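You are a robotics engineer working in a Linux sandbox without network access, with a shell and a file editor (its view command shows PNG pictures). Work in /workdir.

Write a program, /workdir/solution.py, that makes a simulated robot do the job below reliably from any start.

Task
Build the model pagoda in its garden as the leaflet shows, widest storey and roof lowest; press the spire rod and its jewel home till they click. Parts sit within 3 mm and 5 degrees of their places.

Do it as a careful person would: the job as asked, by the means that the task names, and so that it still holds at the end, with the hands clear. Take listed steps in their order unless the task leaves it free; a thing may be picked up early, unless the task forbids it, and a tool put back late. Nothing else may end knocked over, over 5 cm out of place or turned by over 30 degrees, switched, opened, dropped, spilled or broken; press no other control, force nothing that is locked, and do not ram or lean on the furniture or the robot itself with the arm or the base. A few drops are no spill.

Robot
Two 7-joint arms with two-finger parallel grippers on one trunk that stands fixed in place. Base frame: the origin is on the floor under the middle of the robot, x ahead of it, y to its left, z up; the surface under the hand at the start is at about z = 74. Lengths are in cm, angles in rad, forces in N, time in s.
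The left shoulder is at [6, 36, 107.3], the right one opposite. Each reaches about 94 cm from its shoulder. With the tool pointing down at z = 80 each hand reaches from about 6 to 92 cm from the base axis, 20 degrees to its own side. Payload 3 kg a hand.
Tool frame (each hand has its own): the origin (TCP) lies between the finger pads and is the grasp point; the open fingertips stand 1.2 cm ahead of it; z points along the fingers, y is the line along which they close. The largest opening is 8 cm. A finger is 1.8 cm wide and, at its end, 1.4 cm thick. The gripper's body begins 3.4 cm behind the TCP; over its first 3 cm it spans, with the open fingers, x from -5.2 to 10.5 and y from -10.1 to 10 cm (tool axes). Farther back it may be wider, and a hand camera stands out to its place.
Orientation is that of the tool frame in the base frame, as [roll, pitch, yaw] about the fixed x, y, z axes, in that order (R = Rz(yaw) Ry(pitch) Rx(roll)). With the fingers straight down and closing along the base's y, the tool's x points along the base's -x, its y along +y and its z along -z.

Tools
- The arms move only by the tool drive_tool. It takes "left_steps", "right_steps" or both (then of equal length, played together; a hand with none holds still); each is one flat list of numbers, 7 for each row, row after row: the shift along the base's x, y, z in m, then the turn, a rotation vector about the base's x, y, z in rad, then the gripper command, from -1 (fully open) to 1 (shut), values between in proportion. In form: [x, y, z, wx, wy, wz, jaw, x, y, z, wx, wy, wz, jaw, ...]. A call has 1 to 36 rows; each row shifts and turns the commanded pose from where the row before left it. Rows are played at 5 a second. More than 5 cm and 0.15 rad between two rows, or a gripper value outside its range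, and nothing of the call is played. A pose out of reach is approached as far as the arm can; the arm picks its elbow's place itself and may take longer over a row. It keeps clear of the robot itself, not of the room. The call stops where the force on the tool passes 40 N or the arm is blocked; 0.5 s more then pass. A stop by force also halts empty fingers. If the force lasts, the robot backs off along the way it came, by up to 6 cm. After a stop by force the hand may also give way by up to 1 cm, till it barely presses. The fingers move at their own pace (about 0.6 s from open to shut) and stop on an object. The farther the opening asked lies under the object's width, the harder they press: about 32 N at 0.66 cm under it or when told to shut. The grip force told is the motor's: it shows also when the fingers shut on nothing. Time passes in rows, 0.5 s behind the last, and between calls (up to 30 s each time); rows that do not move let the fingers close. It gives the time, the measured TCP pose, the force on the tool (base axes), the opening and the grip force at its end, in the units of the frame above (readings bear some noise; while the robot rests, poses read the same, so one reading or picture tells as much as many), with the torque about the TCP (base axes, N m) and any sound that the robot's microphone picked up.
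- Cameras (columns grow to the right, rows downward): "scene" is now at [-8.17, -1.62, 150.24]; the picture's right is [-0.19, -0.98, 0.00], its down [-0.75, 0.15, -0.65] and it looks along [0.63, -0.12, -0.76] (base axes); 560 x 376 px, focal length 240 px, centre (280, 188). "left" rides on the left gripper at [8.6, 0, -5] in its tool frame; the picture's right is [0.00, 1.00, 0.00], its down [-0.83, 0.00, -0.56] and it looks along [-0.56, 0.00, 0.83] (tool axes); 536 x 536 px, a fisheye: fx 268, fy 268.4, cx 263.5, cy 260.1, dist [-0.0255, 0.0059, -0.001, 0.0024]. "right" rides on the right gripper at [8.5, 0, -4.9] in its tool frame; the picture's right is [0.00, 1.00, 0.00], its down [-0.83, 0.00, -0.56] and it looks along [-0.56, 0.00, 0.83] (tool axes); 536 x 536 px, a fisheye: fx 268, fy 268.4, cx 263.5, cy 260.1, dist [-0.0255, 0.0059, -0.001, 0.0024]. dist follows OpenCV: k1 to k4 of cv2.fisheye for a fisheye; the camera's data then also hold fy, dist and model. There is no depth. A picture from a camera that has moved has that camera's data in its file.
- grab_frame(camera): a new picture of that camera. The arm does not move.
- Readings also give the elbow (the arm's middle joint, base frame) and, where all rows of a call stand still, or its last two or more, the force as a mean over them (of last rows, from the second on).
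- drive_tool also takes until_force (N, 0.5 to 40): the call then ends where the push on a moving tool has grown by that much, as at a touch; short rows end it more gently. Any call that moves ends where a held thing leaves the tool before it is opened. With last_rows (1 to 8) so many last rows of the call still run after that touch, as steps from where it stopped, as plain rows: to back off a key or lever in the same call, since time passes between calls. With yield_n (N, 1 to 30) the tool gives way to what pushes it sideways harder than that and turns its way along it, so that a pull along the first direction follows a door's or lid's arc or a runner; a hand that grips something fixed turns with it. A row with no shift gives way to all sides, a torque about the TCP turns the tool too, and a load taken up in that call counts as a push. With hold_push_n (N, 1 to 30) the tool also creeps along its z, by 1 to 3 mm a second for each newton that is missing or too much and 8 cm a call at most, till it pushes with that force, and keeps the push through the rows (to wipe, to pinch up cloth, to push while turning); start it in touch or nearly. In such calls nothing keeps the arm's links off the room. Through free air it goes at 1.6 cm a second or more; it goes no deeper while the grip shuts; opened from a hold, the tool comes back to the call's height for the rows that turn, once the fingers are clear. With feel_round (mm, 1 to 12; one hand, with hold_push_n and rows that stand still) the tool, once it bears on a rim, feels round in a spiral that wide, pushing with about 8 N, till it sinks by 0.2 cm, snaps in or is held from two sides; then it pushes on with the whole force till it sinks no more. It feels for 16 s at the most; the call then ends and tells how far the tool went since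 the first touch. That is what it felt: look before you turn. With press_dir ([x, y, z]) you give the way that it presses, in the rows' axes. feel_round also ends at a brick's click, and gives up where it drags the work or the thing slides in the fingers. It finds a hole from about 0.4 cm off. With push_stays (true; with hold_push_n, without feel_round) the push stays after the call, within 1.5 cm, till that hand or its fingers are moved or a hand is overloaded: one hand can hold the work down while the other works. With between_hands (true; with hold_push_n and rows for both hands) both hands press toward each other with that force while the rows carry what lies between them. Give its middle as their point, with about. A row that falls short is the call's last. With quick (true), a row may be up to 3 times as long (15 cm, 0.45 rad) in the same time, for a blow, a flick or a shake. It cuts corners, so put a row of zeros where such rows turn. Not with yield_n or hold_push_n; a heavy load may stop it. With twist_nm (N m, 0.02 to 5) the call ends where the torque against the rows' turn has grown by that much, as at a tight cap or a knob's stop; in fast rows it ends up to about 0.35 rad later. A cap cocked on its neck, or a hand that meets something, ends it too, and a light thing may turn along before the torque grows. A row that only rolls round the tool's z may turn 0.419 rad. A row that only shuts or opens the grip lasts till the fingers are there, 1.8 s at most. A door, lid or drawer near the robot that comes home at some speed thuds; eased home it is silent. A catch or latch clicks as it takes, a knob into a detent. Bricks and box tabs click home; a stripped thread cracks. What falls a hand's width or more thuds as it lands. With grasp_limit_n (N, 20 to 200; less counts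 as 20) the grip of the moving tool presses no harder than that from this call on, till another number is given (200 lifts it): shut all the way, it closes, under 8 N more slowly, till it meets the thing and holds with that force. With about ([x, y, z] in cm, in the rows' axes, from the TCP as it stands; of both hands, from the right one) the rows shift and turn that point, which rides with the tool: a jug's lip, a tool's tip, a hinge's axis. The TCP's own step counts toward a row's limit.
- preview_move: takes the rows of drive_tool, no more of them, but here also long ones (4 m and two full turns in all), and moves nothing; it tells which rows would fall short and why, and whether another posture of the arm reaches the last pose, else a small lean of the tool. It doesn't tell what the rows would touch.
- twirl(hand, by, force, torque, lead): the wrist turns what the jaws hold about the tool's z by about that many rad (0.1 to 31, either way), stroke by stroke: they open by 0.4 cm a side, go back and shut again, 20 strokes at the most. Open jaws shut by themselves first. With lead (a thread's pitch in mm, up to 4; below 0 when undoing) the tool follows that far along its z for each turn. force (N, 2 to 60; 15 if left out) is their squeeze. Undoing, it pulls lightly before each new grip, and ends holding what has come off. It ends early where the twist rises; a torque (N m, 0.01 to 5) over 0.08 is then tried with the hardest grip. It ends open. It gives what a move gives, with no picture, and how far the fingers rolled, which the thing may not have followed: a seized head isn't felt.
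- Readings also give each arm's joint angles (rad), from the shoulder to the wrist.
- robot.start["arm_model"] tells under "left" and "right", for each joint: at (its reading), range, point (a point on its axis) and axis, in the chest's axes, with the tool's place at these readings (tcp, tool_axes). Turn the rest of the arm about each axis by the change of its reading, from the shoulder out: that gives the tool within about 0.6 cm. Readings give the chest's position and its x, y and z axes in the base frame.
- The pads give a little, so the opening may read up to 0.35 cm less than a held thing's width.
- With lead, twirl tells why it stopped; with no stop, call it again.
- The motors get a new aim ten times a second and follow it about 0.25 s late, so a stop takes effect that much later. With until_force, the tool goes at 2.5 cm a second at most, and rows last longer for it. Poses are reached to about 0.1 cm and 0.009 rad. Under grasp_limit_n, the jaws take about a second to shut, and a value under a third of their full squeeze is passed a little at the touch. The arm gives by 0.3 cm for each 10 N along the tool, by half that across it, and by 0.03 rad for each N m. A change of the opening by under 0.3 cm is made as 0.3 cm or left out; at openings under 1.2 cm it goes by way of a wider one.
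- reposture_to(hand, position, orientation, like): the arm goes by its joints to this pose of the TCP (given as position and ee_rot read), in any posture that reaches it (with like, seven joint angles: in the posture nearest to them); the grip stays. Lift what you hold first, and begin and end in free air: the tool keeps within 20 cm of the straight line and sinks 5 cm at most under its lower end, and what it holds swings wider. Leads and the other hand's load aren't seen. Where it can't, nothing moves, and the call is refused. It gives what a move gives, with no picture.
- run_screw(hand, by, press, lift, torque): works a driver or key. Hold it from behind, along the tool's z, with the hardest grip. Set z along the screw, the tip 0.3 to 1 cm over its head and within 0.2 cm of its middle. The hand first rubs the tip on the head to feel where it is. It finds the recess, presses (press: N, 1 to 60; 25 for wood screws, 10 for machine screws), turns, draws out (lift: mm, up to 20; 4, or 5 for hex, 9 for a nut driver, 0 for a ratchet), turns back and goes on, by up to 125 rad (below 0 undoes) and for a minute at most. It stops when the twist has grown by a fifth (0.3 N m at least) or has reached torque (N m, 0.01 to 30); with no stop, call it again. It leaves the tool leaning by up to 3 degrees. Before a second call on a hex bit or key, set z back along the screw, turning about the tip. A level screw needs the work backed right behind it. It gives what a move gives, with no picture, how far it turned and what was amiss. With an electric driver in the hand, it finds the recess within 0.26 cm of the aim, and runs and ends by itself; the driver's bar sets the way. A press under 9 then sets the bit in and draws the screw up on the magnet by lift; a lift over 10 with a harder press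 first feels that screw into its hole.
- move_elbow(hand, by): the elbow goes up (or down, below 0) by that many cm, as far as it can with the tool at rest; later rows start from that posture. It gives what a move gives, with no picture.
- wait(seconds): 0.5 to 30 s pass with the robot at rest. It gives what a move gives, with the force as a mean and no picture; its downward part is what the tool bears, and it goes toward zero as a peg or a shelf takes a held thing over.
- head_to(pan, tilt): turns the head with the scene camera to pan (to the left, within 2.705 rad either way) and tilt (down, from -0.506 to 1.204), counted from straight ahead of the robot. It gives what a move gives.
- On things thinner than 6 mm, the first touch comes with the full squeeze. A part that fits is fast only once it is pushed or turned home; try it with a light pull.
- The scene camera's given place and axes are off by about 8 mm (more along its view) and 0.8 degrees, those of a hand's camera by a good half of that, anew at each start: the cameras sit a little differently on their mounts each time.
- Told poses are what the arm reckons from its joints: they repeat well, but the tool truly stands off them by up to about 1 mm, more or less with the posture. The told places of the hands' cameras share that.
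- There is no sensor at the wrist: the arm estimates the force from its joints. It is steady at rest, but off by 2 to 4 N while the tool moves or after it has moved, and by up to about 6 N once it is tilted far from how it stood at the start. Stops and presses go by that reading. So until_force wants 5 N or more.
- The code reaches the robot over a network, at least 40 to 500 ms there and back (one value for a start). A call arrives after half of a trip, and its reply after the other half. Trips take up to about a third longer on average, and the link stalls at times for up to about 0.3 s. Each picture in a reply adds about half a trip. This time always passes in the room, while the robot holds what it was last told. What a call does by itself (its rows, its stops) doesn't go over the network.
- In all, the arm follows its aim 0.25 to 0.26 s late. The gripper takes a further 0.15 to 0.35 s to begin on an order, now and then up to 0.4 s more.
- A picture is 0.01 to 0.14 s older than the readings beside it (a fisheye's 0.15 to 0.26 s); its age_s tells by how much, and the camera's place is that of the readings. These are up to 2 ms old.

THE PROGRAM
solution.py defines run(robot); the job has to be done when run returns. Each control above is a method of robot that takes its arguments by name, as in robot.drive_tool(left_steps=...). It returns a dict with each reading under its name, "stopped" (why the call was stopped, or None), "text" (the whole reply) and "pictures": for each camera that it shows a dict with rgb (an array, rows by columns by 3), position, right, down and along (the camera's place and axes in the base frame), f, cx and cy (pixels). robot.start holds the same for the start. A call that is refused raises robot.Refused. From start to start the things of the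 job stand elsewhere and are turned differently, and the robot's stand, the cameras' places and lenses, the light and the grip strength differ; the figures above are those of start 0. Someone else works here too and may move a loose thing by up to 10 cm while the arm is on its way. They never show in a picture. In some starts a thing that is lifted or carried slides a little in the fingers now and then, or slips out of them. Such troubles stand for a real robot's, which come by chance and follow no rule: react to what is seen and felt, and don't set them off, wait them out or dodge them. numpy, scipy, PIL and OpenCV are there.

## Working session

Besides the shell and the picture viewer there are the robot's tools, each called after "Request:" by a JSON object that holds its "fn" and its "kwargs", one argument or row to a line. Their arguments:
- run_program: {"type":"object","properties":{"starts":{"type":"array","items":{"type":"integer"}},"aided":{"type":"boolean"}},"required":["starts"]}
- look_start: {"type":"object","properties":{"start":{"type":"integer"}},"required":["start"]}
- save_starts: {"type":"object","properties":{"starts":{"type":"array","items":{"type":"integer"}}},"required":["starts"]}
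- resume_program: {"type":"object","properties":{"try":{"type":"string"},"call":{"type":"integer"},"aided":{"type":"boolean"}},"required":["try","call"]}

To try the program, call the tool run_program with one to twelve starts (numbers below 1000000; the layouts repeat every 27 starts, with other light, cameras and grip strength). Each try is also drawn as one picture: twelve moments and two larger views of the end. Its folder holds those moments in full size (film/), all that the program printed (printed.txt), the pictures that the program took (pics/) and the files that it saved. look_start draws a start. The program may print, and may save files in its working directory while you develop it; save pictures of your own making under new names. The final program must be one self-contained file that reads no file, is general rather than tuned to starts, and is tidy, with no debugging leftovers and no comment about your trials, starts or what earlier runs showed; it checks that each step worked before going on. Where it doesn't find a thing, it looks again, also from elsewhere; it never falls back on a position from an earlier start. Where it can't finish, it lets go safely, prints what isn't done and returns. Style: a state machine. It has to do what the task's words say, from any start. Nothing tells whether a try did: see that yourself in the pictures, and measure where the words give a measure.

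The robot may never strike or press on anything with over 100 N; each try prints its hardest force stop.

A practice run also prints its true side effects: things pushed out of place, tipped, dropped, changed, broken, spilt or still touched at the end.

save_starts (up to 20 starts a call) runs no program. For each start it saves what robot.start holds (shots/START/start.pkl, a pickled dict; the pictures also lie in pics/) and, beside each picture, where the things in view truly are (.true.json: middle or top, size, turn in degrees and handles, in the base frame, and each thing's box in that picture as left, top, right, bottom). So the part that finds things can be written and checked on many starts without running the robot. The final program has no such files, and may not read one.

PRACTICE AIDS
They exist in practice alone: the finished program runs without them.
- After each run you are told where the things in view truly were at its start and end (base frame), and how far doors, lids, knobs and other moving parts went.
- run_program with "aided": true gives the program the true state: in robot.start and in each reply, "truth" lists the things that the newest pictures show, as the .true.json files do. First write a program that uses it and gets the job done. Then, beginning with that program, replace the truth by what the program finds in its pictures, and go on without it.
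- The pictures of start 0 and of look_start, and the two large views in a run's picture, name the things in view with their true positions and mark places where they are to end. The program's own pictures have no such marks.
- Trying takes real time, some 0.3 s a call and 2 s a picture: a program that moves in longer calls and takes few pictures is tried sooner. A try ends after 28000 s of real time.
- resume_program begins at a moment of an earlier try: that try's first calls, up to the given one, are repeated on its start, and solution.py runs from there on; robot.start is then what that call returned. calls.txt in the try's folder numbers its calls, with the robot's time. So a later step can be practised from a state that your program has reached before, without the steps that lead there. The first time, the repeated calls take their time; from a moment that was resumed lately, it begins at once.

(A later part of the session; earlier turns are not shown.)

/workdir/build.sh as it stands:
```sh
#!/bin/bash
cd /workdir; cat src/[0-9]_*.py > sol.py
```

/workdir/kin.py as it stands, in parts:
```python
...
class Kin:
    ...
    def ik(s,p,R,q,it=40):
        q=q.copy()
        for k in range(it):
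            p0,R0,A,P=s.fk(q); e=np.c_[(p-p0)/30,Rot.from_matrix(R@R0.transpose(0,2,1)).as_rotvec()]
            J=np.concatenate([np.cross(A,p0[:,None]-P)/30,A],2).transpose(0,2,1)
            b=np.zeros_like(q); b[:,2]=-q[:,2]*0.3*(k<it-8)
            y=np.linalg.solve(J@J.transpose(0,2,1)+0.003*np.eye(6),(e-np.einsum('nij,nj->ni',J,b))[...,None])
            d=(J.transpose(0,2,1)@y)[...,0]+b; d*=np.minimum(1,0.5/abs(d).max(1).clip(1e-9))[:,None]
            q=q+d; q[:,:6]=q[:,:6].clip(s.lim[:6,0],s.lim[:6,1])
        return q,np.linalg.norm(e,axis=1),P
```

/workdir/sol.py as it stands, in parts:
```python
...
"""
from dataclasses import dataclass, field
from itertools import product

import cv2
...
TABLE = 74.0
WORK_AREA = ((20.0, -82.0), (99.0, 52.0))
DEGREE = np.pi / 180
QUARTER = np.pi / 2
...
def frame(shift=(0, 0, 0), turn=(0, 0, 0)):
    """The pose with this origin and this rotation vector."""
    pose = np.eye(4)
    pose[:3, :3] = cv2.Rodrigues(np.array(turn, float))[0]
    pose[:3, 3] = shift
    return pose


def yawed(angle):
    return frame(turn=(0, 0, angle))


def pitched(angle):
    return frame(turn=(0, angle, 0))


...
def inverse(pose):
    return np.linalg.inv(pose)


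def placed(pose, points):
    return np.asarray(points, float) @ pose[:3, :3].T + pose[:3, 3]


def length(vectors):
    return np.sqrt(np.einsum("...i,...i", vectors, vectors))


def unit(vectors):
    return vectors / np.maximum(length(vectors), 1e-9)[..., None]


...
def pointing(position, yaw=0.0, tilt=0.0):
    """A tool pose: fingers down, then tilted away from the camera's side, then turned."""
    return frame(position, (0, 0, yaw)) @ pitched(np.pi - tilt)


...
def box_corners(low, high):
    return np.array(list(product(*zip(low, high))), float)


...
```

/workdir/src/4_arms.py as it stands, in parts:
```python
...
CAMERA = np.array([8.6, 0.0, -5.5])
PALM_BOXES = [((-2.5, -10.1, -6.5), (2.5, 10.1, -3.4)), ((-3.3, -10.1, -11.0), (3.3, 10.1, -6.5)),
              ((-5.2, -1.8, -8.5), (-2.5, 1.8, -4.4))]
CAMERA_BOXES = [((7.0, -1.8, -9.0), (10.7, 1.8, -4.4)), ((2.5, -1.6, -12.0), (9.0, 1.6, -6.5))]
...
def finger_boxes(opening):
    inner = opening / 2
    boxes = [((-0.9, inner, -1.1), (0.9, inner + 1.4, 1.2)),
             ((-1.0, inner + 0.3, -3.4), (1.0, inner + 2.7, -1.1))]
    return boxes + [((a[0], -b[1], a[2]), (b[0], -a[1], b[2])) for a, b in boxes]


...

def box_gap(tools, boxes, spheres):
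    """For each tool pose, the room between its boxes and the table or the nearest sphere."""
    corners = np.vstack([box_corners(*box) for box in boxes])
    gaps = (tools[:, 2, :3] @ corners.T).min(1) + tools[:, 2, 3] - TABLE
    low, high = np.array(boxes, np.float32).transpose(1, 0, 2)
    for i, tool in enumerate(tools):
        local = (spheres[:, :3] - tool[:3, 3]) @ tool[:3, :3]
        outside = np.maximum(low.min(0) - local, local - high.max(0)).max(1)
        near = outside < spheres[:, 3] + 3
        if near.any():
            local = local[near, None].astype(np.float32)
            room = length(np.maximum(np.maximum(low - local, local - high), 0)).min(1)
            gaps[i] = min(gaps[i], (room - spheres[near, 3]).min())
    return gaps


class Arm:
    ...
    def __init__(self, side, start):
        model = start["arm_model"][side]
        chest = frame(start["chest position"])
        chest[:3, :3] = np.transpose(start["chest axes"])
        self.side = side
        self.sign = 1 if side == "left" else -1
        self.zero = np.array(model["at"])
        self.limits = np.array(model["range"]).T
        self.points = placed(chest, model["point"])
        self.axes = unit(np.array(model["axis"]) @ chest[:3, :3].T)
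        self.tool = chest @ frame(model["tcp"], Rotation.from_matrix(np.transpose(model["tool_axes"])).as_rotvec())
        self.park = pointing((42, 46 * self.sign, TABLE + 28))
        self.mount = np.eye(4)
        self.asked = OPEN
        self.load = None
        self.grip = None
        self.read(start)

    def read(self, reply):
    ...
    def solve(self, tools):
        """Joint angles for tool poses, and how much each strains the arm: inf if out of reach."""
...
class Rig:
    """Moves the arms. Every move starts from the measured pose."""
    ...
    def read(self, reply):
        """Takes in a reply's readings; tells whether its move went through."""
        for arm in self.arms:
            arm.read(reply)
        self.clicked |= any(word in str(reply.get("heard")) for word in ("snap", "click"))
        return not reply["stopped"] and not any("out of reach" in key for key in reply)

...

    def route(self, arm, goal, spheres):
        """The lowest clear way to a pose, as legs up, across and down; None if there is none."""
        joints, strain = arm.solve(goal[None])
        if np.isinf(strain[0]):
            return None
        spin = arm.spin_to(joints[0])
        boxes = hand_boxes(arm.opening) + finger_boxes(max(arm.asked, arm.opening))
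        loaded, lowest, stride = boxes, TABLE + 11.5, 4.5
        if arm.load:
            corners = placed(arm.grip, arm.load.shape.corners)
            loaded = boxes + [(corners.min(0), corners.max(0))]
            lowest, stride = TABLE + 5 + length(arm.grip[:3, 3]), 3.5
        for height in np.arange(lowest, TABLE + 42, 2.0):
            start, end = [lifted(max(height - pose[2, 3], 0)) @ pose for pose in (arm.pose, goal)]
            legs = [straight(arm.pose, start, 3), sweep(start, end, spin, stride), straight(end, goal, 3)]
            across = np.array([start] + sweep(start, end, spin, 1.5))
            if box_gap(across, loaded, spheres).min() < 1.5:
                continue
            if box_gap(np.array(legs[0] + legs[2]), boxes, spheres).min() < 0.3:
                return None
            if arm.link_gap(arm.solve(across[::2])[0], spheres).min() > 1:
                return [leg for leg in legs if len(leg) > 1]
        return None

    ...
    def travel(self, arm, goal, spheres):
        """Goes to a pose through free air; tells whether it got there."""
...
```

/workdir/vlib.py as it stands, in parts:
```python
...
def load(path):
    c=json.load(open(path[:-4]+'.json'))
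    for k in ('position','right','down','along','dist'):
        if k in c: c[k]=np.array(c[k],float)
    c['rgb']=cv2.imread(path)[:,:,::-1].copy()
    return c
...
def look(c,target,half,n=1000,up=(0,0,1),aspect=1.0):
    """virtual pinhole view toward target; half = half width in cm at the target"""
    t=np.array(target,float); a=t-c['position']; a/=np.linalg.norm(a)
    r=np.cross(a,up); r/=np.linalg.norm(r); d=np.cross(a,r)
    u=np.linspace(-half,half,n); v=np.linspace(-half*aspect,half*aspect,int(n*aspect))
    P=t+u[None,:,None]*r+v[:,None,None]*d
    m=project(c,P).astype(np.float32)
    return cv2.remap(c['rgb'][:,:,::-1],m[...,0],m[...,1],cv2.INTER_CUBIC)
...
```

View /workdir/v/a.png

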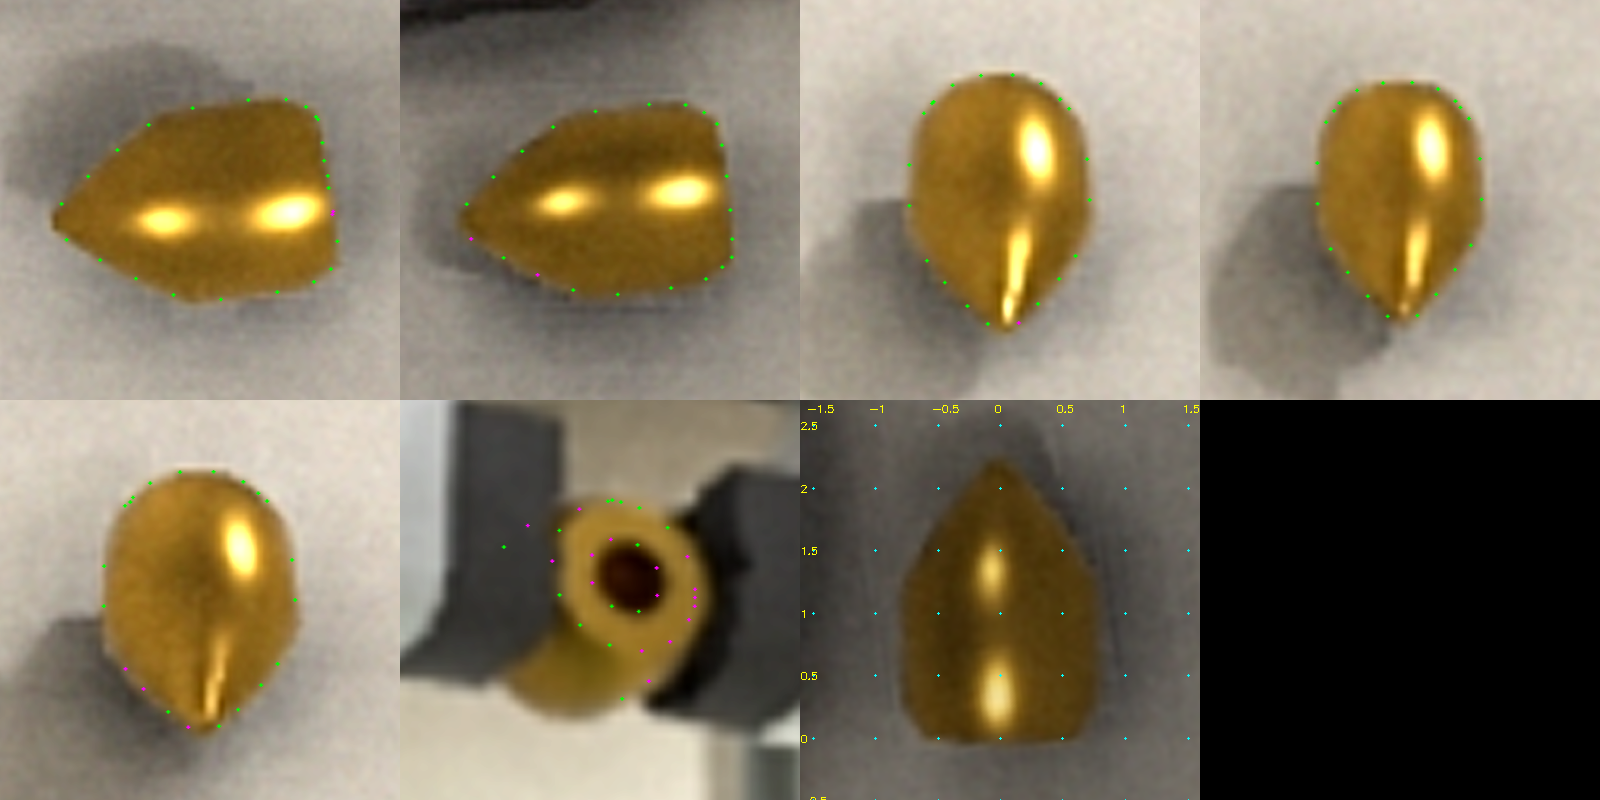

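```bash
cd /workdir/src; cat > 2_shapes.py <<'E'
# ---------------------------------------------------------------- shapes of the parts

PLAIN, RED, GOLD, WOOD, GREEN, SLATE, STONE, BROWN, UNSEEN = range(9)


def square(half, z, deep=None, x=0.0, y=0.0):
    """Corners of a level rectangle that spans half each way in x, and deep in y."""
    return np.array([[1, 1, 0], [-1, 1, 0], [-1, -1, 0], [1, -1, 0]]) * (half, deep or half, 0) + (x, y, z)


def circle(radius, z, count=16):
    angles = np.arange(count) * 2 * np.pi / count
    return np.c_[radius * np.cos(angles), radius * np.sin(angles), np.full(count, z)]


class Shape:
    """Coloured convex solids, with sample points along the edges that show in pictures."""

    def __init__(self, spacing=0.3):
        self.spacing = spacing
        self.planes, self.colours, self.corners = [], [], []
        self.edges, self.flanks = [], []

    def solid(self, colour, *loops):
        self.corners.append(np.vstack(loops))
        self.planes.append(np.unique(ConvexHull(self.corners[-1]).equations.round(5), axis=0))
        self.colours.append(colour)

    def edge(self, start, end, facing=(0, 0, 0)):
        """A sharp edge; with facing, one that counts only when seen from that side."""
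        start, run = np.array(start, float), np.subtract(end, start)
        count = max(1, int(length(run) / self.spacing) - 1)
        self.edges += [(start + run * (i + 1) / (count + 1), unit(run), facing) for i in range(count)]

    def loop(self, corners):
        for start, end in zip(corners, np.roll(corners, -1, 0)):
            self.edge(start, end)

    def block(self, colour, lower, upper, foot=True):
        self.solid(colour, lower, upper)
        for corners in [upper] + [lower] * foot:
            self.loop(corners)
        if upper[0, 2] - lower[0, 2] > 0.45:
            for start, end in zip(lower, upper):
                self.edge(start, end)

    def peg(self, colour, half, top, chamfer):
        self.solid(colour, square(half - chamfer, 0), square(half, chamfer), square(half, top))
        self.loop(square(half - chamfer / 2, chamfer / 2))
        for start, end in zip(square(half, chamfer), square(half, top)):
            self.edge(start, end)

    def rim(self, radius, z):
        points = circle(radius, z, max(10, int(22 * radius)))
        self.edges += [(point, (-point[1] / radius, point[0] / radius, 0), (0, 0, 0)) for point in points]

    def turned(self, colour, *profile):
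        """A convex solid of revolution through these (radius, height) pairs."""
        self.solid(colour, *[circle(*point) for point in profile])
        for (r0, z0), (r1, z1) in zip(profile, profile[1:]):
            count = max(1, round(np.hypot(r1 - r0, z1 - z0) / 0.22))
            self.flanks += [(r0 + (r1 - r0) * s, z0 + (z1 - z0) * s, (r1 - r0) / (z1 - z0))
                            for s in (np.arange(count) + 0.5) / count]

    def finish(self):
        most = max(map(len, self.planes))
        self.planes = np.array([np.resize(planes, (most, 4)) for planes in self.planes], np.float32)
        self.colours = np.array(self.colours)
        self.edges = np.array(self.edges, float).reshape(-1, 3, 3)
        self.flanks = np.array(self.flanks).reshape(-1, 3)
        self.corners = np.vstack(self.corners)
        self.low, self.high = self.corners.min(0), self.corners.max(0)
        self.middle = (self.low + self.high) / 2
        self.radius = length(self.corners - self.middle).max()
        return self

    def cast(self, origins, directions, shrink=0.0):
        """How far each ray goes to the shape (inf if it misses), and the colour it meets."""
        normals = self.planes[..., :3].reshape(-1, 3).T
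        layout = (-1, *self.planes.shape[:2])
        out = (np.float32(origins) @ normals).reshape(layout) + self.planes[..., 3] + np.float32(shrink)
        rate = (np.float32(directions) @ normals).reshape(layout) + np.float32(1e-9)
        crossing = -out / rate
        enter = np.where(rate < 0, crossing, 0).max(2)
        enter[enter >= np.where(rate > 0, crossing, np.inf).min(2)] = np.inf
        return enter.min(1), self.colours[enter.argmin(1)]

    def outline(self, eye):
        """Edge points and their tangents, with the contours of round solids as seen from eye."""
        points, tangents, facing = self.edges.transpose(1, 0, 2)
        shown = ((eye - points) * facing).sum(1) >= 0
        points, tangents = [points[shown]], [tangents[shown]]
        radius, z, slope = self.flanks.T
        cosine = (radius + slope * (eye[2] - z)) / np.hypot(*eye[:2])
        radius, z, slope, cosine = (values[abs(cosine) < 0.97] for values in (radius, z, slope, cosine))
        for side in (1, -1):
            angle = np.arctan2(eye[1], eye[0]) + side * np.arccos(cosine)
            points.append(np.c_[radius * np.cos(angle), radius * np.sin(angle), z])
            tangents.append(unit(np.c_[slope * np.cos(angle), slope * np.sin(angle), np.ones_like(z)]))
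        return np.vstack(points), np.vstack(tangents)

    @cached_property
    def skin(self):
        """Points all over the surface, for keeping clear of it."""
        step = 0.35 if self.radius < 5 else 0.6
        points = [self.corners]
        for axis, side in product(range(3), (1, -1)):
            spans = [np.linspace(a + 0.02, b - 0.02, int((b - a) / step) + 2) for a, b in zip(self.low, self.high)]
            spans[axis] = [-30.0 * side]
            origins = np.array(list(product(*spans)))
            direction = np.eye(3)[axis] * side
            depth = self.cast(origins, np.tile(direction, (len(origins), 1)))[0]
            points.append(origins[depth < 99] + depth[depth < 99, None] * direction)
        points = np.vstack(points)
        return points[np.unique((points / step).round(), axis=0, return_index=True)[1]]


LAWN = 1.58
STAIR_SEAT = (-2.816, 0.0, 0.6)
LANTERN_SEATS = [(-5.2, 4.5, LAWN - 0.89), (-5.2, -4.5, LAWN - 0.89)]
TREE_SEAT = (4.5, 8.4, LAWN - 0.87)
PAGODA_SEAT = (2.6, 0.0, 2.55)
STOREY_HEIGHT, PLUG_LENGTH, ROOF_DECK, CAP_TOP = 2.18, 0.72, 1.78, 4.06
ROD_LENGTH, ROD_DEPTH, DOME_HEIGHT, JEWEL_DEPTH = 6.8, 1.17, 1.21, 0.97


def garden_shape():
    shape = Shape(0.7)
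    x, deck = PAGODA_SEAT[0], PAGODA_SEAT[2]
    shape.block(BROWN, square(7.91, 0.0, 10.915), square(7.91, LAWN + 0.02, 10.915), foot=False)
    shape.solid(GREEN, square(7.45, 1.0, 10.445), square(7.45, LAWN + 0.025, 10.445))
    shape.loop(square(7.45, LAWN + 0.02, 10.445))
    shape.block(STONE, square(3.986, LAWN + 0.02, x=x), square(3.986, deck, x=x))
    shape.block(WOOD, square(2.467, deck, x=x), square(2.467, 3.345, x=x))
    shape.block(WOOD, square(2.467, 3.345, x=x), square(2.33, 3.587, x=x), foot=False)
    shape.spacing = 0.3
    for seat in LANTERN_SEATS:
        shape.loop(square(0.72, LAWN + 0.02, None, *seat[:2]))
    shape.loop(square(0.52, LAWN + 0.02, None, *TREE_SEAT[:2]))
    shape.loop(square(1.123, LAWN + 0.02, 1.546, *STAIR_SEAT[:2]))
    return shape.finish()


def rack_shape():
    shape = Shape(0.7)
    shape.block(WOOD, square(13.25, 0, 2.6), square(13.25, 1.5, 2.6))
    return shape.finish()


def storey_shape(half):
    shape = Shape()
    for k in range(4):
        shape.solid(RED, *[placed(yawed(k * QUARTER), square(0.2, z, half, half - 0.2)) for z in (0, STOREY_HEIGHT)])
    for size, z in product((half, half - 0.39), (0, STOREY_HEIGHT)):
        shape.loop(square(size, z))
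    for corner in square(half, 0):
        shape.edge(corner, corner + (0, 0, STOREY_HEIGHT))
    return shape.finish()


def roof_shape(half, plug, capped):
    shape = Shape(0.4)
    shape.peg(WOOD, plug, PLUG_LENGTH, 0.14)
    shape.solid(SLATE, square(half - 0.03, 0.8), square(half - 0.03, 0.92), square(half - 1.2, 1.1))
    along = np.linspace(-0.92, 0.92, 18)
    for k, (z, rise, side) in product(range(4), [(0.78, 0.05, 1), (0.93, 0.2, -1)]):
        eave = placed(yawed(k * QUARTER), np.c_[np.full(18, half), along * half, z + rise * along ** 2])
        for start, end in zip(eave, eave[1:]):
            shape.edge(start, end, side * yawed(k * QUARTER)[:3, 0])
    if capped:
        shape.solid(SLATE, square(half - 1.2, 1.1), square(1.1, 2.7))
        shape.spacing = 0.25
        shape.block(GOLD, square(1.106, 2.71), square(1.106, CAP_TOP))
        shape.loop(square(0.32, CAP_TOP))
    else:
        boss = plug - 0.24
        shape.solid(SLATE, square(half - 1.2, 1.1), square(boss + 0.6, ROOF_DECK))
        shape.block(WOOD, square(boss, ROOF_DECK), square(boss, 2.65))
        shape.block(WOOD, square(boss, 2.65), square(boss - 0.1, 2.9), foot=False)
    return shape.finish()


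def lantern_shape():
    shape = Shape(0.25)
    shape.peg(STONE, 0.69, 0.89, 0.1)
    shape.block(STONE, square(1.0, 0.89), square(1.0, 1.19))
    shape.solid(STONE, square(1.0, 1.19), square(0.5, 1.45))
    shape.block(STONE, square(0.5, 1.45), square(0.5, 2.5), foot=False)
    shape.block(STONE, square(0.8, 2.5), square(0.8, 3.78))
    shape.block(STONE, square(1.15, 3.78), square(1.15, 4.0))
    shape.block(STONE, square(1.15, 4.0), square(0.17, 4.74), foot=False)
    for k in range(4):
        shape.loop(placed(yawed(k * QUARTER) @ frame((0.8, 0, 3.17), (0, QUARTER, 0)), square(0.37, 0, 0.41)))
    return shape.finish()


def stair_shape():
    shape = Shape(0.25)
    steps = [(-1.1, 1.3), (-0.37, 1.63), (0.35, 1.96)]
    for front, top in steps:
        shape.solid(STONE, *[square((1.1 - front) / 2, z, 1.49, (1.1 + front) / 2) for z in (0, top)])
    profile = [(-1.1, 0), steps[0], (-0.37, 1.3), steps[1], (0.35, 1.63), steps[2], (1.1, 1.96), (1.1, 0)]
    for x, z in profile:
        shape.edge((x, -1.49, z), (x, 1.49, z))
    for y in (-1.49, 1.49):
        shape.loop(np.array([(x, y, z) for x, z in profile]))
    return shape.finish()


def tree_shape():
    shape = Shape(0.17)
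    shape.peg(BROWN, 0.5, 0.87, 0.1)
    shape.turned(BROWN, (0.48, 1.3), (0.44, 3.05))
    for colour, foot, head in [(BROWN, (0.82, 0.87), (0.48, 1.3)), (GREEN, (1.68, 3.05), (0.96, 4.67)),
                               (GREEN, (1.38, 4.67), (0.8, 6.18)), (GREEN, (0.985, 6.18), (0.08, 8.31))]:
        shape.turned(colour, foot, head)
        shape.rim(*foot)
    return shape.finish()


def gold_shape(profile, rims):
    shape = Shape()
    shape.turned(GOLD, *profile)
    for rim in rims:
        shape.rim(*rim)
    return shape.finish()


@dataclass(eq=False)
class Kind:
    """A kind of thing, the ways it can rest, and where fingers may take it."""
    name: str
    shape: Shape
    colour: int
    fold: int                # how many turns about its axis look alike; 0 if it is round
    widths: tuple = ()       # widths between the pads, closing along its y and along its x
    floors: tuple = ()       # heights on it down to which the fingers may reach, the best first
    shifts: tuple = (0,)     # how far off its axis the pads may lie
    tips: tuple = (0,)       # angles of its axis from upright at which it can rest
    count: int = 1

    def rest(self, tip, x, y, yaw, ground=TABLE):
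        """Its pose when it rests with its middle over this spot."""
        turn = yawed(yaw) @ pitched(tip)
        middle = placed(turn, self.shape.middle)
        return frame((x - middle[0], y - middle[1], ground - placed(turn, self.shape.corners)[:, 2].min())) @ turn

    def alike(self, steps=24):
        """The turns about its axis that leave it as it is."""
        count = self.fold or steps
        return np.array([yawed(2 * np.pi * k / count) for k in range(count)])


SIZES = ("widest", "wide", "middling", "narrow", "narrowest")
HALVES = (2.9, 2.65, 2.4, 2.15, 1.9)
GARDEN = Kind("garden", garden_shape(), GREEN, 1)
RACK = Kind("rack", rack_shape(), WOOD, 2)
STOREYS = [Kind(size + " storey", storey_shape(half), RED, 4, (2 * half,), (0.55,), (0, half - 0.9))
           for size, half in zip(SIZES, HALVES)]
ROOFS = [Kind(size + " roof", roof_shape(half + 2.82, half - 0.435, False), SLATE, 4, (2 * half - 1.37,), (1.92,))
         for size, half in zip(SIZES, HALVES[:4])]
ROOFS.append(Kind("narrowest roof", roof_shape(4.72, 1.465, True), SLATE, 4, (2.2,), (2.85,)))
TREE = Kind("tree", tree_shape(), GREEN, 4, (2.7,), (3.92,), (0, 0.3), (0, 1.88))
LANTERN = Kind("lantern", lantern_shape(), STONE, 4, (2.3,), (3.05,), (0, 0.3, 0.6), (0, 1.52), count=2)
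STAIR = Kind("stair", stair_shape(), STONE, 1, (3.0, 2.2), (1.12, 0.25), (0, 0.25, 0.6))
ROD = Kind("rod", gold_shape([(0.28, 0), (0.28, ROD_LENGTH)], [(0.24, 0), (0.24, ROD_LENGTH)]),
           GOLD, 0, (0.58,), (3.0,), (0, 1.0), (0, QUARTER))
DOME = Kind("dome", gold_shape([(1.04, 0), (1.04, 0.3), (0.97, 0.65), (0.72, 0.97), (0.45, DOME_HEIGHT)],
                               [(1.04, 0), (0.32, 0), (0.32, DOME_HEIGHT)]), GOLD, 0, (2.08,), (0.13,))
RINGS = Kind("ring stack", gold_shape([(0.84, 0), (0.84, 3.4)], [(0.84, 0), (0.84, 3.4), (0.33, 0), (0.33, 3.4)]),
             GOLD, 0, (1.7,), (1.1,), (0, 0.5, 0.8), (0, QUARTER))
JEWEL = Kind("jewel", gold_shape([(0.62, 0), (0.78, 0.3), (0.78, 1.2), (0.44, 1.75), (0.04, 2.25)],
                                 [(0.62, 0), (0.3, 0)]), GOLD, 0, (1.56,), (0.14,), (0, 0.55, 0.8), (0, QUARTER))
PARTS = [*ROOFS, *STOREYS, TREE, LANTERN, STAIR, ROD, DOME, RINGS, JEWEL]


@dataclass(eq=False)
class Body:
    """One thing in the room."""
    kind: Kind
    pose: np.ndarray
    quality: float = 0.0
    built: bool = False

    @property
    def shape(self):
        return self.kind.shape

    @property
    def middle(self):
        return placed(self.pose, self.shape.middle)

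    def spheres(self):
        points = placed(self.pose, self.shape.skin)
        return np.c_[points, np.zeros(len(points))]


E
cat > 3_vision.py <<'E'
# ---------------------------------------------------------------- pictures

# log(R/G) and log(B/G) of each colour, against the table's
TINTS = [(PLAIN, 0, 0), (SLATE, -0.07, 0.12), (WOOD, 0.15, -0.28), (BROWN, 0.28, -0.2), (RED, 0.55, -0.12),
         (RED, 1.0, -0.25), (GREEN, -0.24, -0.32), (GREEN, -0.42, -0.3), (GOLD, 0.2, -0.7), (GOLD, 0.3, -1.2)]


def tint_table():
    tints = np.array(TINTS)
    steps = (np.arange(256) - 128) / 64
    grid = np.stack(np.meshgrid(steps, steps, indexing="ij"), -1)
    return tints[length(grid[:, :, None] - tints[:, 1:]).argmin(2), 0].astype(np.uint8)


def likeness_table():
    """How much a pixel's colour (column) speaks for a surface's colour (row)."""
    table = np.full((9, 9), -0.4, np.float32)
    table[:, PLAIN], table[:, STONE], table[:, UNSEEN] = -1, -0.7, 0
    for one, other, likeness in [(STONE, SLATE, 0), (WOOD, BROWN, 0.5), (WOOD, GOLD, 0.2), (GOLD, BROWN, 0.1),
                                 (RED, BROWN, 0.3)]:
        table[one, other] = table[other, one] = likeness
    np.fill_diagonal(table, 1)
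    return table


TINT_TABLE, LIKENESS = tint_table(), likeness_table()


class Lens:
    """A fisheye's mapping between directions and pixels."""

    def __init__(self, picture):
        self.focal = np.array([picture["f"], picture["fy"]])
        self.centre = np.array([picture["cx"], picture["cy"]])
        self.series = np.r_[np.ravel(picture["dist"])[::-1], 1]
        self.size = np.array(picture["rgb"].shape[1::-1])
        flat = (np.stack(np.meshgrid(*map(np.arange, self.size)), -1) - self.centre) / self.focal
        bent = angle = length(flat)
        for _ in range(5):
            angle = bent / np.polyval(self.series, angle ** 2)
        self.rays = np.dstack([unit(flat) * np.sin(angle)[..., None], np.cos(angle)]).astype(np.float32)
        self.lit = bent < 1.06

    def project(self, local):
        angle = np.arctan2(length(local[..., :2]), local[..., 2])
        bent = angle * np.polyval(self.series, np.minimum(angle, 1.5) ** 2)
        return self.centre + self.focal * unit(local[..., :2]) * bent[..., None]


class View:
    """One picture of a hand camera, with each pixel's colour class and edge direction."""

    def __init__(self, picture, arm, hands):
        self.arm, self.lens, self.hands = arm, arm.lens, hands
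        axes = np.transpose([picture[axis] for axis in ("right", "down", "along")])
        self.told = frame(picture["position"], Rotation.from_matrix(axes).as_rotvec())
        self.drift = np.zeros(6)
        self.pose = self.told @ arm.mount
        self.image = cv2.GaussianBlur(np.ascontiguousarray(picture["rgb"]), (0, 0), 0.6)
        smooth = cv2.GaussianBlur(self.image.astype(np.float32), (0, 0), 0.8) + 4
        self.labels = self.classify(smooth)
        self.slopes = self.edge_slopes(smooth)

    @property
    def eye(self):
        return self.pose[:3, 3]

    def classify(self, smooth):
        rays = self.lens.rays[::6, ::6].reshape(-1, 3) @ self.pose[:3, :3].T
        spots = self.eye + rays * ((self.eye[2] - TABLE) / np.maximum(-rays[:, 2], 1e-3))[:, None]
        colours = smooth[::6, ::6].reshape(-1, 3)
        table = in_work_area(spots) & self.lens.lit[::6, ::6].ravel() & (colours.max(1) < 252)
        colours = colours[table] if table.sum() > 200 else colours
        tints = np.log(colours[:, ::2] / colours[:, 1:2])
        pale = (abs(tints) < 0.25).all(1) & (colours[:, 1] >= np.percentile(colours[:, 1], 40))
        white = np.median(tints[pale], 0) if pale.any() else 0
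        tint = np.log(smooth[..., ::2] / smooth[..., 1:2]) - white
        index = np.clip(tint * 64 + 128.5, 0, 255).astype(np.uint8)
        labels = TINT_TABLE[index[..., 0], index[..., 1]]
        light = smooth[..., 1]
        around = cv2.morphologyEx(light[::4, ::4], cv2.MORPH_CLOSE, np.ones((19, 19)))
        dark = light < 0.86 * cv2.resize(around, light.shape[::-1])
        labels[(labels == PLAIN) & dark] = STONE
        labels[smooth.min(2) > 215] = PLAIN
        labels[~self.lens.lit] = UNSEEN
        labels[[0, -1]] = labels[:, [0, -1]] = UNSEEN
        return labels

    @staticmethod
    def edge_slopes(smooth):
        slopes = np.stack([cv2.Sobel(smooth, -1, *order) / 8 for order in ((1, 0), (0, 1))], -1)
        slopes = np.take_along_axis(slopes, length(slopes).argmax(2)[..., None, None], 2)[:, :, 0]
        return (slopes / (length(slopes) + 0.025 * smooth[..., 1] + 1)[..., None]).astype(np.float16)

    def project(self, points):
        return self.lens.project((points - self.eye) @ self.pose[:3, :3])

    def index(self, pixels):
        """Rows and columns of these pixels, kept within the picture."""
        pixels = np.clip(pixels + 0.5, 0, self.lens.size - 1).astype(int)
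        return pixels[..., 1], pixels[..., 0]

    def hidden(self, points, bodies):
        """Which of the points lie behind one of the bodies or a hand, or out of the picture."""
        sight = points - self.eye
        reach = length(sight)
        sight /= reach[:, None]
        hidden = self.labels[self.index(self.project(points))] == UNSEEN
        for body in [*self.hands, *bodies]:
            middle = body.middle - self.eye
            nearest = np.clip(sight @ middle, 0, reach)
            near = ~hidden & (length(sight * nearest[:, None] - middle) < body.shape.radius)
            if near.any():
                eye = (self.eye - body.pose[:3, 3]) @ body.pose[:3, :3]
                hidden[near] = body.shape.cast(eye, sight[near] @ body.pose[:3, :3], 0.03)[0] < reach[near]
        return hidden

    def outline(self, body, others):
        """The body's visible edge points, their pixels, and the edges' normals in the picture."""
        points, tangents = body.shape.outline(placed(inverse(body.pose), self.eye))
        points = placed(body.pose, points)
        pixels = self.project(points)
        along = self.project(points + 0.01 * tangents @ body.pose[:3, :3].T) - pixels
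        shown = length(along) * length(points - self.eye) > 0.003 * self.lens.focal[0]
        shown &= ~self.hidden(points, [body] + [other for other in others if other is not body])
        return points[shown], pixels[shown], unit(along[shown])[:, ::-1] * (-1, 1)

    def render(self, body, step):
        """The pixels, every step, that the body covers; its surface points and colours there."""
        pixels = self.project(placed(body.pose, body.shape.skin[::3]))
        low = np.clip(pixels.min(0) - 6, 0, self.lens.size).astype(int) // step * step
        high = np.clip(pixels.max(0) + 7, 0, self.lens.size).astype(int)
        pixels = np.mgrid[low[0]:high[0]:step, low[1]:high[1]:step].reshape(2, -1).T
        rays = self.lens.rays[pixels[:, 1], pixels[:, 0]] @ self.pose[:3, :3].T
        depth, colours = body.shape.cast(placed(inverse(body.pose), self.eye), rays @ body.pose[:3, :3])
        hit = np.isfinite(depth)
        return pixels[hit], self.eye + rays[hit] * depth[hit, None], colours[hit]

    def face(self, body, others):
        """Some hundred pixels of the body's visible surface, their colours, and their spacing."""
        size = body.shape.radius * self.lens.focal[0] / length(body.middle - self.eye)
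        step = max(1, int(size / 11))
        pixels, points, colours = self.render(body, step)
        shown = ~self.hidden(points, [other for other in others if other is not body])
        return pixels[shown], colours[shown], step

    def probe(self, pixels, normals, reach):
        """The offset of the likeliest edge along each normal, and its contrast."""
        steps = np.arange(-reach - 1, reach + 1.01, 0.25)
        line = pixels[:, None] + steps[:, None] * normals[:, None]
        beside = normals[:, None, ::-1] * (-1, 1)
        profile = sum(cv2.remap(self.image, np.float32(line + k * beside), None, cv2.INTER_CUBIC).astype(np.float32)
                      for k in (-1, 0, 1)) / 3
        slope = cv2.blur(length(profile[:, 4:] - profile[:, :-4]), (3, 1))
        before, here, after, steps = slope[:, :-2], slope[:, 1:-1], slope[:, 2:], steps[3:-3]
        merit = np.sqrt(here) * ((here >= before) & (here > after) & (here > 2.5)) * np.exp(-1.4 * (steps / reach) ** 2)
        best = np.arange(len(pixels)), merit.argmax(1)
        bend = np.minimum(before[best] - 2 * here[best] + after[best], -1e-6)
        offset = steps[best[1]] + np.clip((before[best] - after[best]) / bend, -1, 1) / 8
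        return offset, here[best] * (merit[best] > 0)


def in_work_area(points):
    return ((points[..., :2] > WORK_AREA[0]) & (points[..., :2] < WORK_AREA[1])).all(-1)


# ---------------------------------------------------------------- finding and measuring

@dataclass
class Freedom:
    """Bodies that may move as one, by about these amounts along and about a pose's axes."""
    bodies: list
    anchor: np.ndarray
    sigma: tuple


def resting(body, slack=1.0):
    return Freedom([body], frame(body.middle), (slack, slack, 0.03, 0.006, 0.006, 0.3))


def fit(freedoms, views, others, reaches, calibrate=None):
    """Moves the bodies until their edges lie on those in the pictures.

    Every view but the first may drift a little. With calibrate, an arm, its camera mount is fitted too.
    """
    others = list({*others, *(body for freedom in freedoms for body in freedom.bodies)})
    starts = {body: inverse(freedom.anchor) @ body.pose for freedom in freedoms for body in freedom.bodies}
    sigma = [freedom.sigma for freedom in freedoms] + [(0.05,) * 3 + (0.0015,) * 3] * len(views)
    sigma = np.array(sigma + [(1, 1, 1, 0.02, 0.02, 0.02) if calibrate else (1e-6,) * 6])
    sigma[len(freedoms)] *= 1 if calibrate else 1e-3
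    state = np.zeros_like(sigma)
    if calibrate:
        state[len(freedoms):-1] = [view.drift for view in views]
    mount = calibrate.mount if calibrate else None

    def apply():
        for freedom, twist in zip(freedoms, state):
            for body in freedom.bodies:
                body.pose = freedom.anchor @ frame(twist[:3], twist[3:]) @ starts[body]
        if calibrate:
            calibrate.mount = mount @ frame(state[-1, :3], state[-1, 3:])
        for view, twist in zip(views, state[len(freedoms):]):
            view.pose = view.told @ view.arm.mount @ frame(twist[:3], twist[3:])

    def levers(points, slopes, origin, axes):
        return np.c_[slopes @ axes, np.cross(points - origin, slopes) @ axes]

    apply()
    for reach in reaches:
        rows, offsets, contrasts = [], [], []
        for (f, freedom), (v, view) in product(enumerate(freedoms), enumerate(views)):
            for body in freedom.bodies:
                points, pixels, normals = view.outline(body, others)
                if not len(points):
                    continue
                nudged = view.project(points[:, None] + 0.01 * np.eye(3)) - pixels[:, None]
                slopes = np.einsum("nij,nj->ni", nudged, normals) / 0.01
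                axes = freedom.anchor[:3, :3]
                row = np.zeros((len(points), *state.shape))
                row[:, f] = levers(points, slopes, placed(freedom.anchor, state[f, :3]), axes)
                row[:, -1] = row[:, len(freedoms) + v] = -levers(points, slopes, view.eye, view.pose[:3, :3])
                rows.append(row.reshape(len(points), -1) * sigma.ravel())
                for collected, values in zip((offsets, contrasts), view.probe(pixels, normals, reach)):
                    collected.append(values)
        if not rows:
            return
        rows, offsets, contrasts = np.vstack(rows), np.concatenate(offsets), np.concatenate(contrasts)
        change = np.zeros(state.size)
        for _ in range(6):
            miss = (offsets - rows @ change) / (0.25 * reach)
            weighted = rows.T * (4 * np.minimum(contrasts / 14, 1) / (1 + miss ** 2) ** 2)
            change = np.linalg.solve(weighted @ rows + np.eye(state.size), weighted @ offsets - (state / sigma).ravel())
        state += change.reshape(state.shape) * sigma
        apply()


def agreement(body, views, others):
    """From 0 to 1, how well the pictures bear out the body's edges and colours; None if they hardly show it."""
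    support, likeness = [], []
    for view in views:
        _, pixels, normals = view.outline(body, others)
        if len(pixels) >= 8:
            offset, contrast = view.probe(pixels, normals, 2)
            support.append(np.minimum(contrast / 9, 1) * np.exp(-(offset / 0.8) ** 2))
            pixels, colours, _ = view.face(body, others)
            likeness.append(LIKENESS[colours, view.labels[view.index(pixels)]])
    if not support:
        return None
    likeness = np.concatenate(likeness + [[0]]).mean()
    return np.concatenate(support).mean() * np.clip((1 + likeness) / 1.4, 0, 1)


def search(kind, poses, shifts, views, others):
    """For each pose, the shift at which the kind best matches the pictures; the best matches first."""
    matches = []
    for pose in poses:
        body = Body(kind, pose)
        score = np.zeros(len(shifts))
        for view in views:
            slide = np.float32(view.project(body.middle + shifts) - view.project(body.middle))[:, None]
            pixels, colours, _ = view.face(body, others)
            thin = max(1, len(pixels) // 120)
            if len(pixels):
                score += 0.5 * LIKENESS[colours[::thin], view.labels[view.index(pixels[::thin] + slide)]].mean(1)
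            _, pixels, normals = view.outline(body, others)
            thin = max(1, len(pixels) // 70)
            if len(pixels):
                slopes = view.slopes[view.index(pixels[::thin] + slide)]
                score += abs(np.einsum("snj,nj->sn", slopes.astype(np.float32), np.float32(normals[::thin]))).mean(1)
        body.pose, body.quality = frame(shifts[score.argmax()]) @ pose, score.max()
        matches.append(body)
    return sorted(matches, key=lambda match: -match.quality)


def grid(axes, reach, step):
    """Shifts within reach along two axes."""
    steps = np.arange(-round(reach / step), round(reach / step) + 1) * step
    return np.array(list(product(steps, steps))) @ axes


E
cd ..; python - <<'E'
s=open('src/1_geometry.py').read()
s=s.replace("from dataclasses import dataclass, field\n","from dataclasses import dataclass\nfrom functools import cached_property, lru_cache\n")
open('src/1_geometry.py','w').write(s)
s=open('src/4_arms.py').read()
s=s.replace('''def box_gap(''','''@lru_cache(maxsize=None)
def hand_kind(opening, with_camera):
    """A hand as a thing that hides others from a camera."""
    shape = Shape()
    boxes = finger_boxes(opening) + PALM_BOXES + [((-6, -6, -27), (6, 6, -11))] + CAMERA_BOXES * with_camera
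    for box in boxes:
        shape.solid(UNSEEN, box_corners(*box))
    return Kind("hand", shape.finish(), UNSEEN, 1)


def box_gap(''',1)
s=s.replace('''        self.mount = np.eye(4)
''','''        self.lens = Lens(start["pictures"][side])
        self.mount = np.eye(4)
''')
s=s.replace('''    def route(self''','''    def look(self, arm):
        picture = self.robot.grab_frame(camera=arm.side)["pictures"][arm.side]
        hands = [Body(hand_kind(round(each.opening, 1), each is not arm), each.pose) for each in self.arms]
        return View(picture, arm, hands)

    def route(self''',1)
open('src/4_arms.py','w').write(s)
E
./build.sh; cat > dbg.py <<'E'
import cv2,numpy as np,pickle,time
import sol
from sol import *
np.set_printoptions(precision=2,suppress=True,linewidth=170)
PAL=np.array([[235,235,235],[0,0,255],[0,200,255],[130,190,230],[0,160,0],[140,80,40],[130,130,130],[30,60,110],[0,0,0]],np.uint8)
def sheet(ims,name,cols=3):
    ims=list(ims)
    while len(ims)%cols: ims.append(np.zeros_like(ims[0]))
    cv2.imwrite(name,np.vstack([np.hstack(ims[i:i+cols]) for i in range(0,len(ims),cols)]))
def draw(view,bodies,others=(),size=536,crop=None,text='',labels=False,pad=14):
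    P=[(b,)+view.outline(b,list(others)+list(bodies))[1:] for b in bodies]
    if crop is not None:
        uv=np.vstack([view.project(placed(b.pose,b.shape.corners)) for b in crop]); c=(uv.min(0)+uv.max(0))/2; h=min(268,(uv.max(0)-uv.min(0)).max()/2+pad)
    else: c=np.array([268,268.]); h=268
    k=-size/2/h; M=np.array([[k,0,size/2-k*c[0]],[0,k,size/2-k*c[1]]])
    im=cv2.warpAffine(PAL[view.labels] if labels else view.image[:,:,::-1],M,(size,size),flags=cv2.INTER_CUBIC)
    if not labels: im=cv2.convertScaleAbs(im,alpha=min(2.2,225/max(np.percentile(im,92),1)))
    for b,uv,n in P:
        if not len(uv): continue
        r,g=view.probe(uv,n,1.5)
        for q,a,s in zip(uv*k+M[:,2],r,g): cv2.circle(im,tuple(int(v) for v in np.round(q*16)),18 if abs(k)>1.5 else 8,(0,255,0) if s>0 and abs(a)<0.6 else (255,0,255),-1,cv2.LINE_AA,4)
    cv2.putText(im,text,(3,12),0,.42,(0,0,0),3); cv2.putText(im,text,(3,12),0,.42,(0,255,255))
    return im
class Still:
    def __init__(s,start): s.start=start
    def grab_frame(s,camera): return s.start
E
python - <<'E'
from dbg import *
ims=[]
B=[]
for s in range(27):
    st=pickle.load(open(f'shots/{s}/start.pkl','rb')); B.append(np.median(st['pictures']['right']['rgb'][100:300,100:400]))
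o=np.argsort(B); print(o,np.sort(B))
for s in (o[0],o[13],o[-2],o[-1]):
    rig=Rig(Still(pickle.load(open(f'shots/{s}/start.pkl','rb')))); t=time.time(); v=rig.look(rig.arms[0]); print(time.time()-t)
    ims+=[draw(v,[],text=str(s))[130:],draw(v,[],labels=True)[130:]]
sheet(ims,'v/a.png',4)
E
```

```text
[12 24 10 23 21 22 25  5 15 20  1 19  3 16 26  0 18  8 17 14  7  9  2  4 11 13  6] [ 89.  90.  91.  97. 101. 101. 101. 102. 102. 109. 110. 112. 113. 119. 123. 126. 127. 128. 128. 129. 129. 138. 141. 149. 151. 153. 156.]
0.08788824081420898
0.06443309783935547
0.06299185752868652
0.05981040000915527
```

View /workdir/v/a.png

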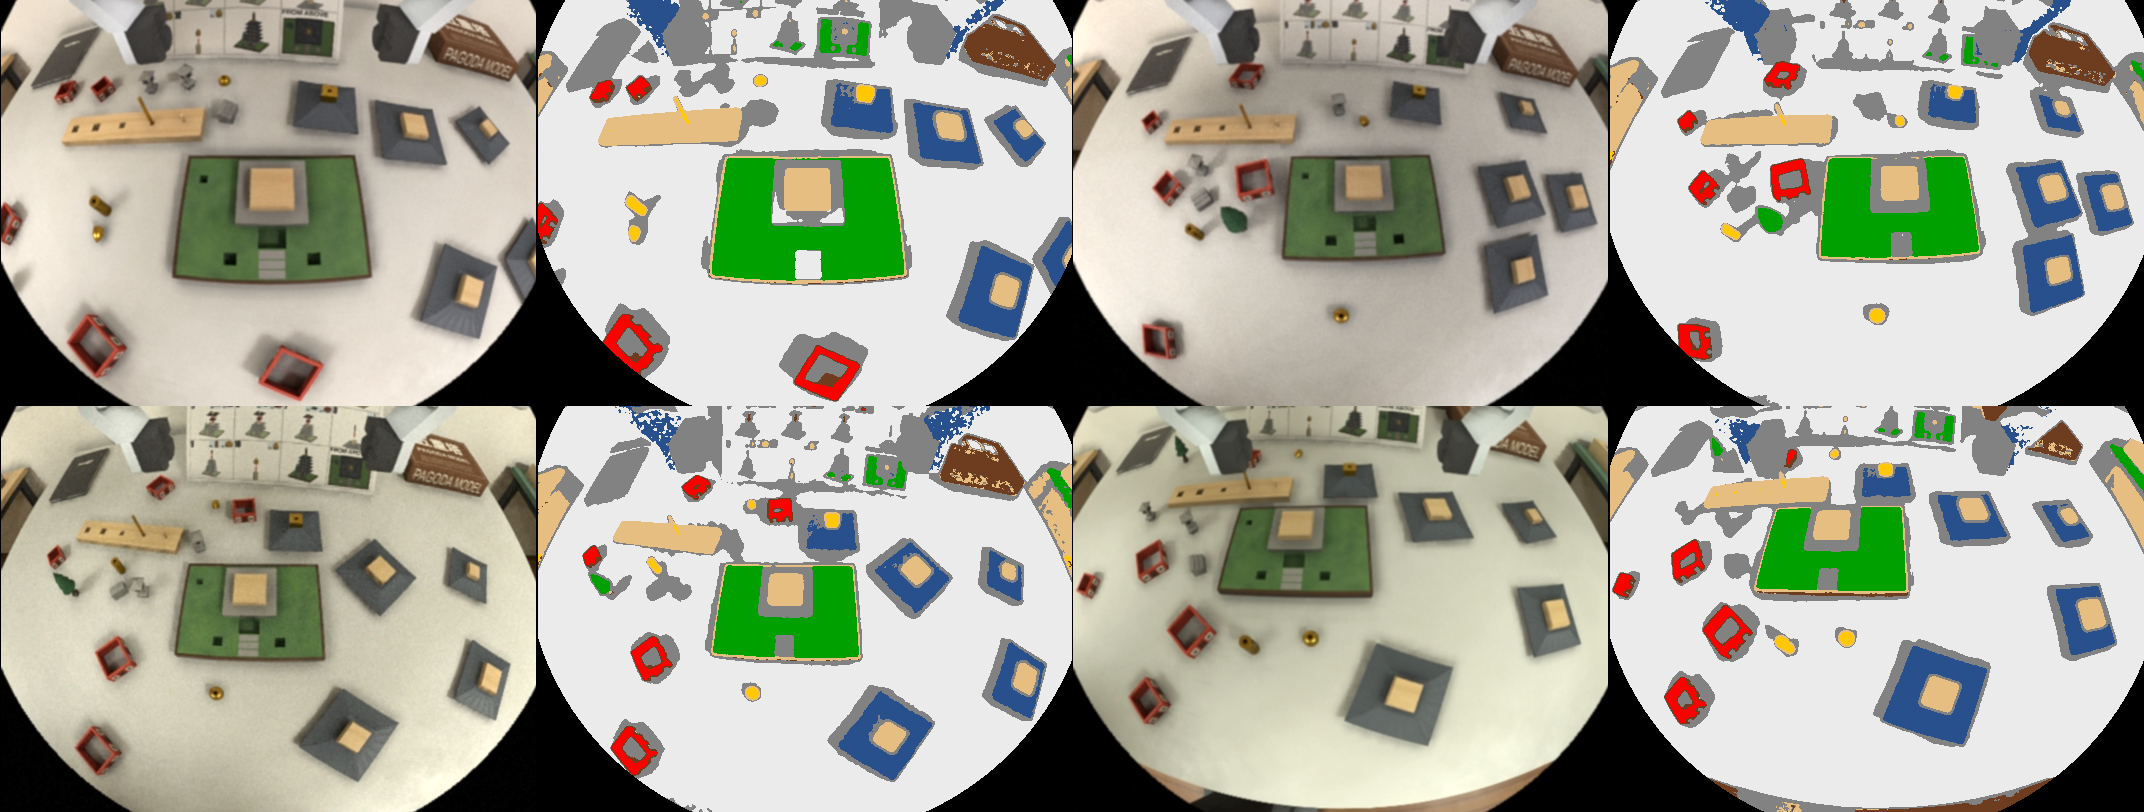

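```bash
cd /workdir; ls runs/015_start0/pics | head -8; grep grab runs/015_start0/calls.txt | head -3; cat >> src/4_arms.py <<'E'
def vantage(target, yaw, rise, distance, tilt):
    """The tool pose whose camera looks at a point along this yaw, from this far and this steeply."""
    tool = pointing((0, 0, 0), yaw, tilt)
    eye = target + distance * np.array([-np.cos(rise) * np.cos(yaw), -np.cos(rise) * np.sin(yaw), np.sin(rise)])
    return frame(eye - tool[:3, :3] @ CAMERA) @ tool


E
./build.sh; cat > rec.py <<'E'
"""dev only: records the robot's replies, and plays them back"""
import pickle,copy,cv2,glob,re,numpy as np
class Recorder:
    def __init__(s,robot):
        s.robot=robot; s.start=robot.start; s.Refused=robot.Refused; s.f=open('log.pkl','wb'); pickle.dump(('start',{},robot.start),s.f); s.n=0; s.last=robot.start; s.truth=robot.start.get('truth')
    def __getattr__(s,name):
        def call(**kw):
            try: r=getattr(s.robot,name)(**kw)
            except s.Refused as e:
                pickle.dump((name,kw,e.args),s.f); s.f.flush(); raise
            s.n+=1; q=dict(r)
            if 't' in r: s.last=r
            if r.get('pictures'): q['pictures']={k:{**v,'rgb':cv2.imencode('.png',v['rgb'],[cv2.IMWRITE_PNG_COMPRESSION,1])[1]} for k,v in r['pictures'].items()}; s.truth=r.get('truth')
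            pickle.dump((name,kw,q),s.f); s.f.flush(); return r
        return call
def entries(run):
    f=open(f'/workdir/runs/{run}/log.pkl','rb'); out=[]
    while True:
        try: out.append(pickle.load(f))
        except Exception: return out
def decoded(r):
    r=dict(r)
    if r.get('pictures'): r['pictures']={k:{**v,'rgb':v['rgb'] if v['rgb'].ndim==3 else cv2.imdecode(v['rgb'],1)} for k,v in r['pictures'].items()}
    return r
class End(BaseException): pass
class Player:
    class Refused(Exception): pass
    def __init__(s,run,stop=10**9): s.log=entries(run); s.start=s.last=s.log[0][2]; s.n=0; s.stop=stop; s.truth=None
    def __getattr__(s,name):
        def call(**kw):
            s.n+=1
            if s.n>=min(len(s.log),s.stop): raise End('end of log')
            n,k,r=s.log[s.n]
            if n!=name: raise End(f'call {s.n}: {name} instead of {n}')
            if isinstance(r,tuple): raise s.Refused(*r)
            if 't' in r: s.last=r
            if r.get('pictures'): s.truth=r.get('truth')
            return decoded(r)
        return call
def views(run):
    import sol
    p=Player(run); rig=sol.Rig(p); out=[]
    for i,(n,k,r) in enumerate(p.log):
        if n=='grab_frame' and k['camera']!='scene':
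            p.n=i-1; v=rig.look(rig.arms[k['camera']=='left']); v.call=i; v.truth=r.get('truth'); out.append(v)
        elif isinstance(r,dict) and 'left_position' in r: rig.read(r)
    return rig,out
E
cat > solution.py <<'E'
import sys; sys.path.insert(0,'/workdir')
from sol import *
from rec import Recorder
def run(robot):
    robot=Recorder(robot); rig=Rig(robot); R,L=rig.arms; D=DEGREE; none=np.zeros((0,4))
    v=rig.look(R); n,lab,st,cen=cv2.connectedComponentsWithStats((v.labels==GREEN).astype(np.uint8)); k=1+st[1:,4].argmax()
    ray=v.pose[:3,:3]@v.lens.rays[v.index(cen[k])]; g=v.eye+ray*(75.6-v.eye[2])/ray[2]; print(g)
    rig.travel(L,L.park,none)
    for arm,cal,sur in ((R,[(0,50,0),(-70,70,-20),(90,35,25),(175,52,0),(45,70,-20)],[(45,-30),(72,-30),(72,-56),(45,-56)]),(L,[(0,50,0),(50,65,-10),(-90,35,25),(-170,65,-10),(-60,70,-20)],[(72,-4),(45,-4),(72,24),(45,24)])):
        for y,e,t in cal:
            ok=rig.travel(arm,vantage(g+(0,2*arm.sign,0),y*D,e*D,22,t*D),none)
            if ok: rig.look(arm)
            else: print('no',arm.side,y)
        for x,y in sur:
            if rig.travel(arm,pointing((x,y,TABLE+20)),none): rig.look(arm)
            else: print('no',x,y)
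        rig.travel(arm,arm.park,none)
E
```

```text
000_left.json
000_left.png
000_right.json
000_right.png
000_scene.json
000_scene.png
009_left.json
009_left.png
7 12.3 s grab_frame
10 19.1 s grab_frame
15 30.5 s grab_frame
```

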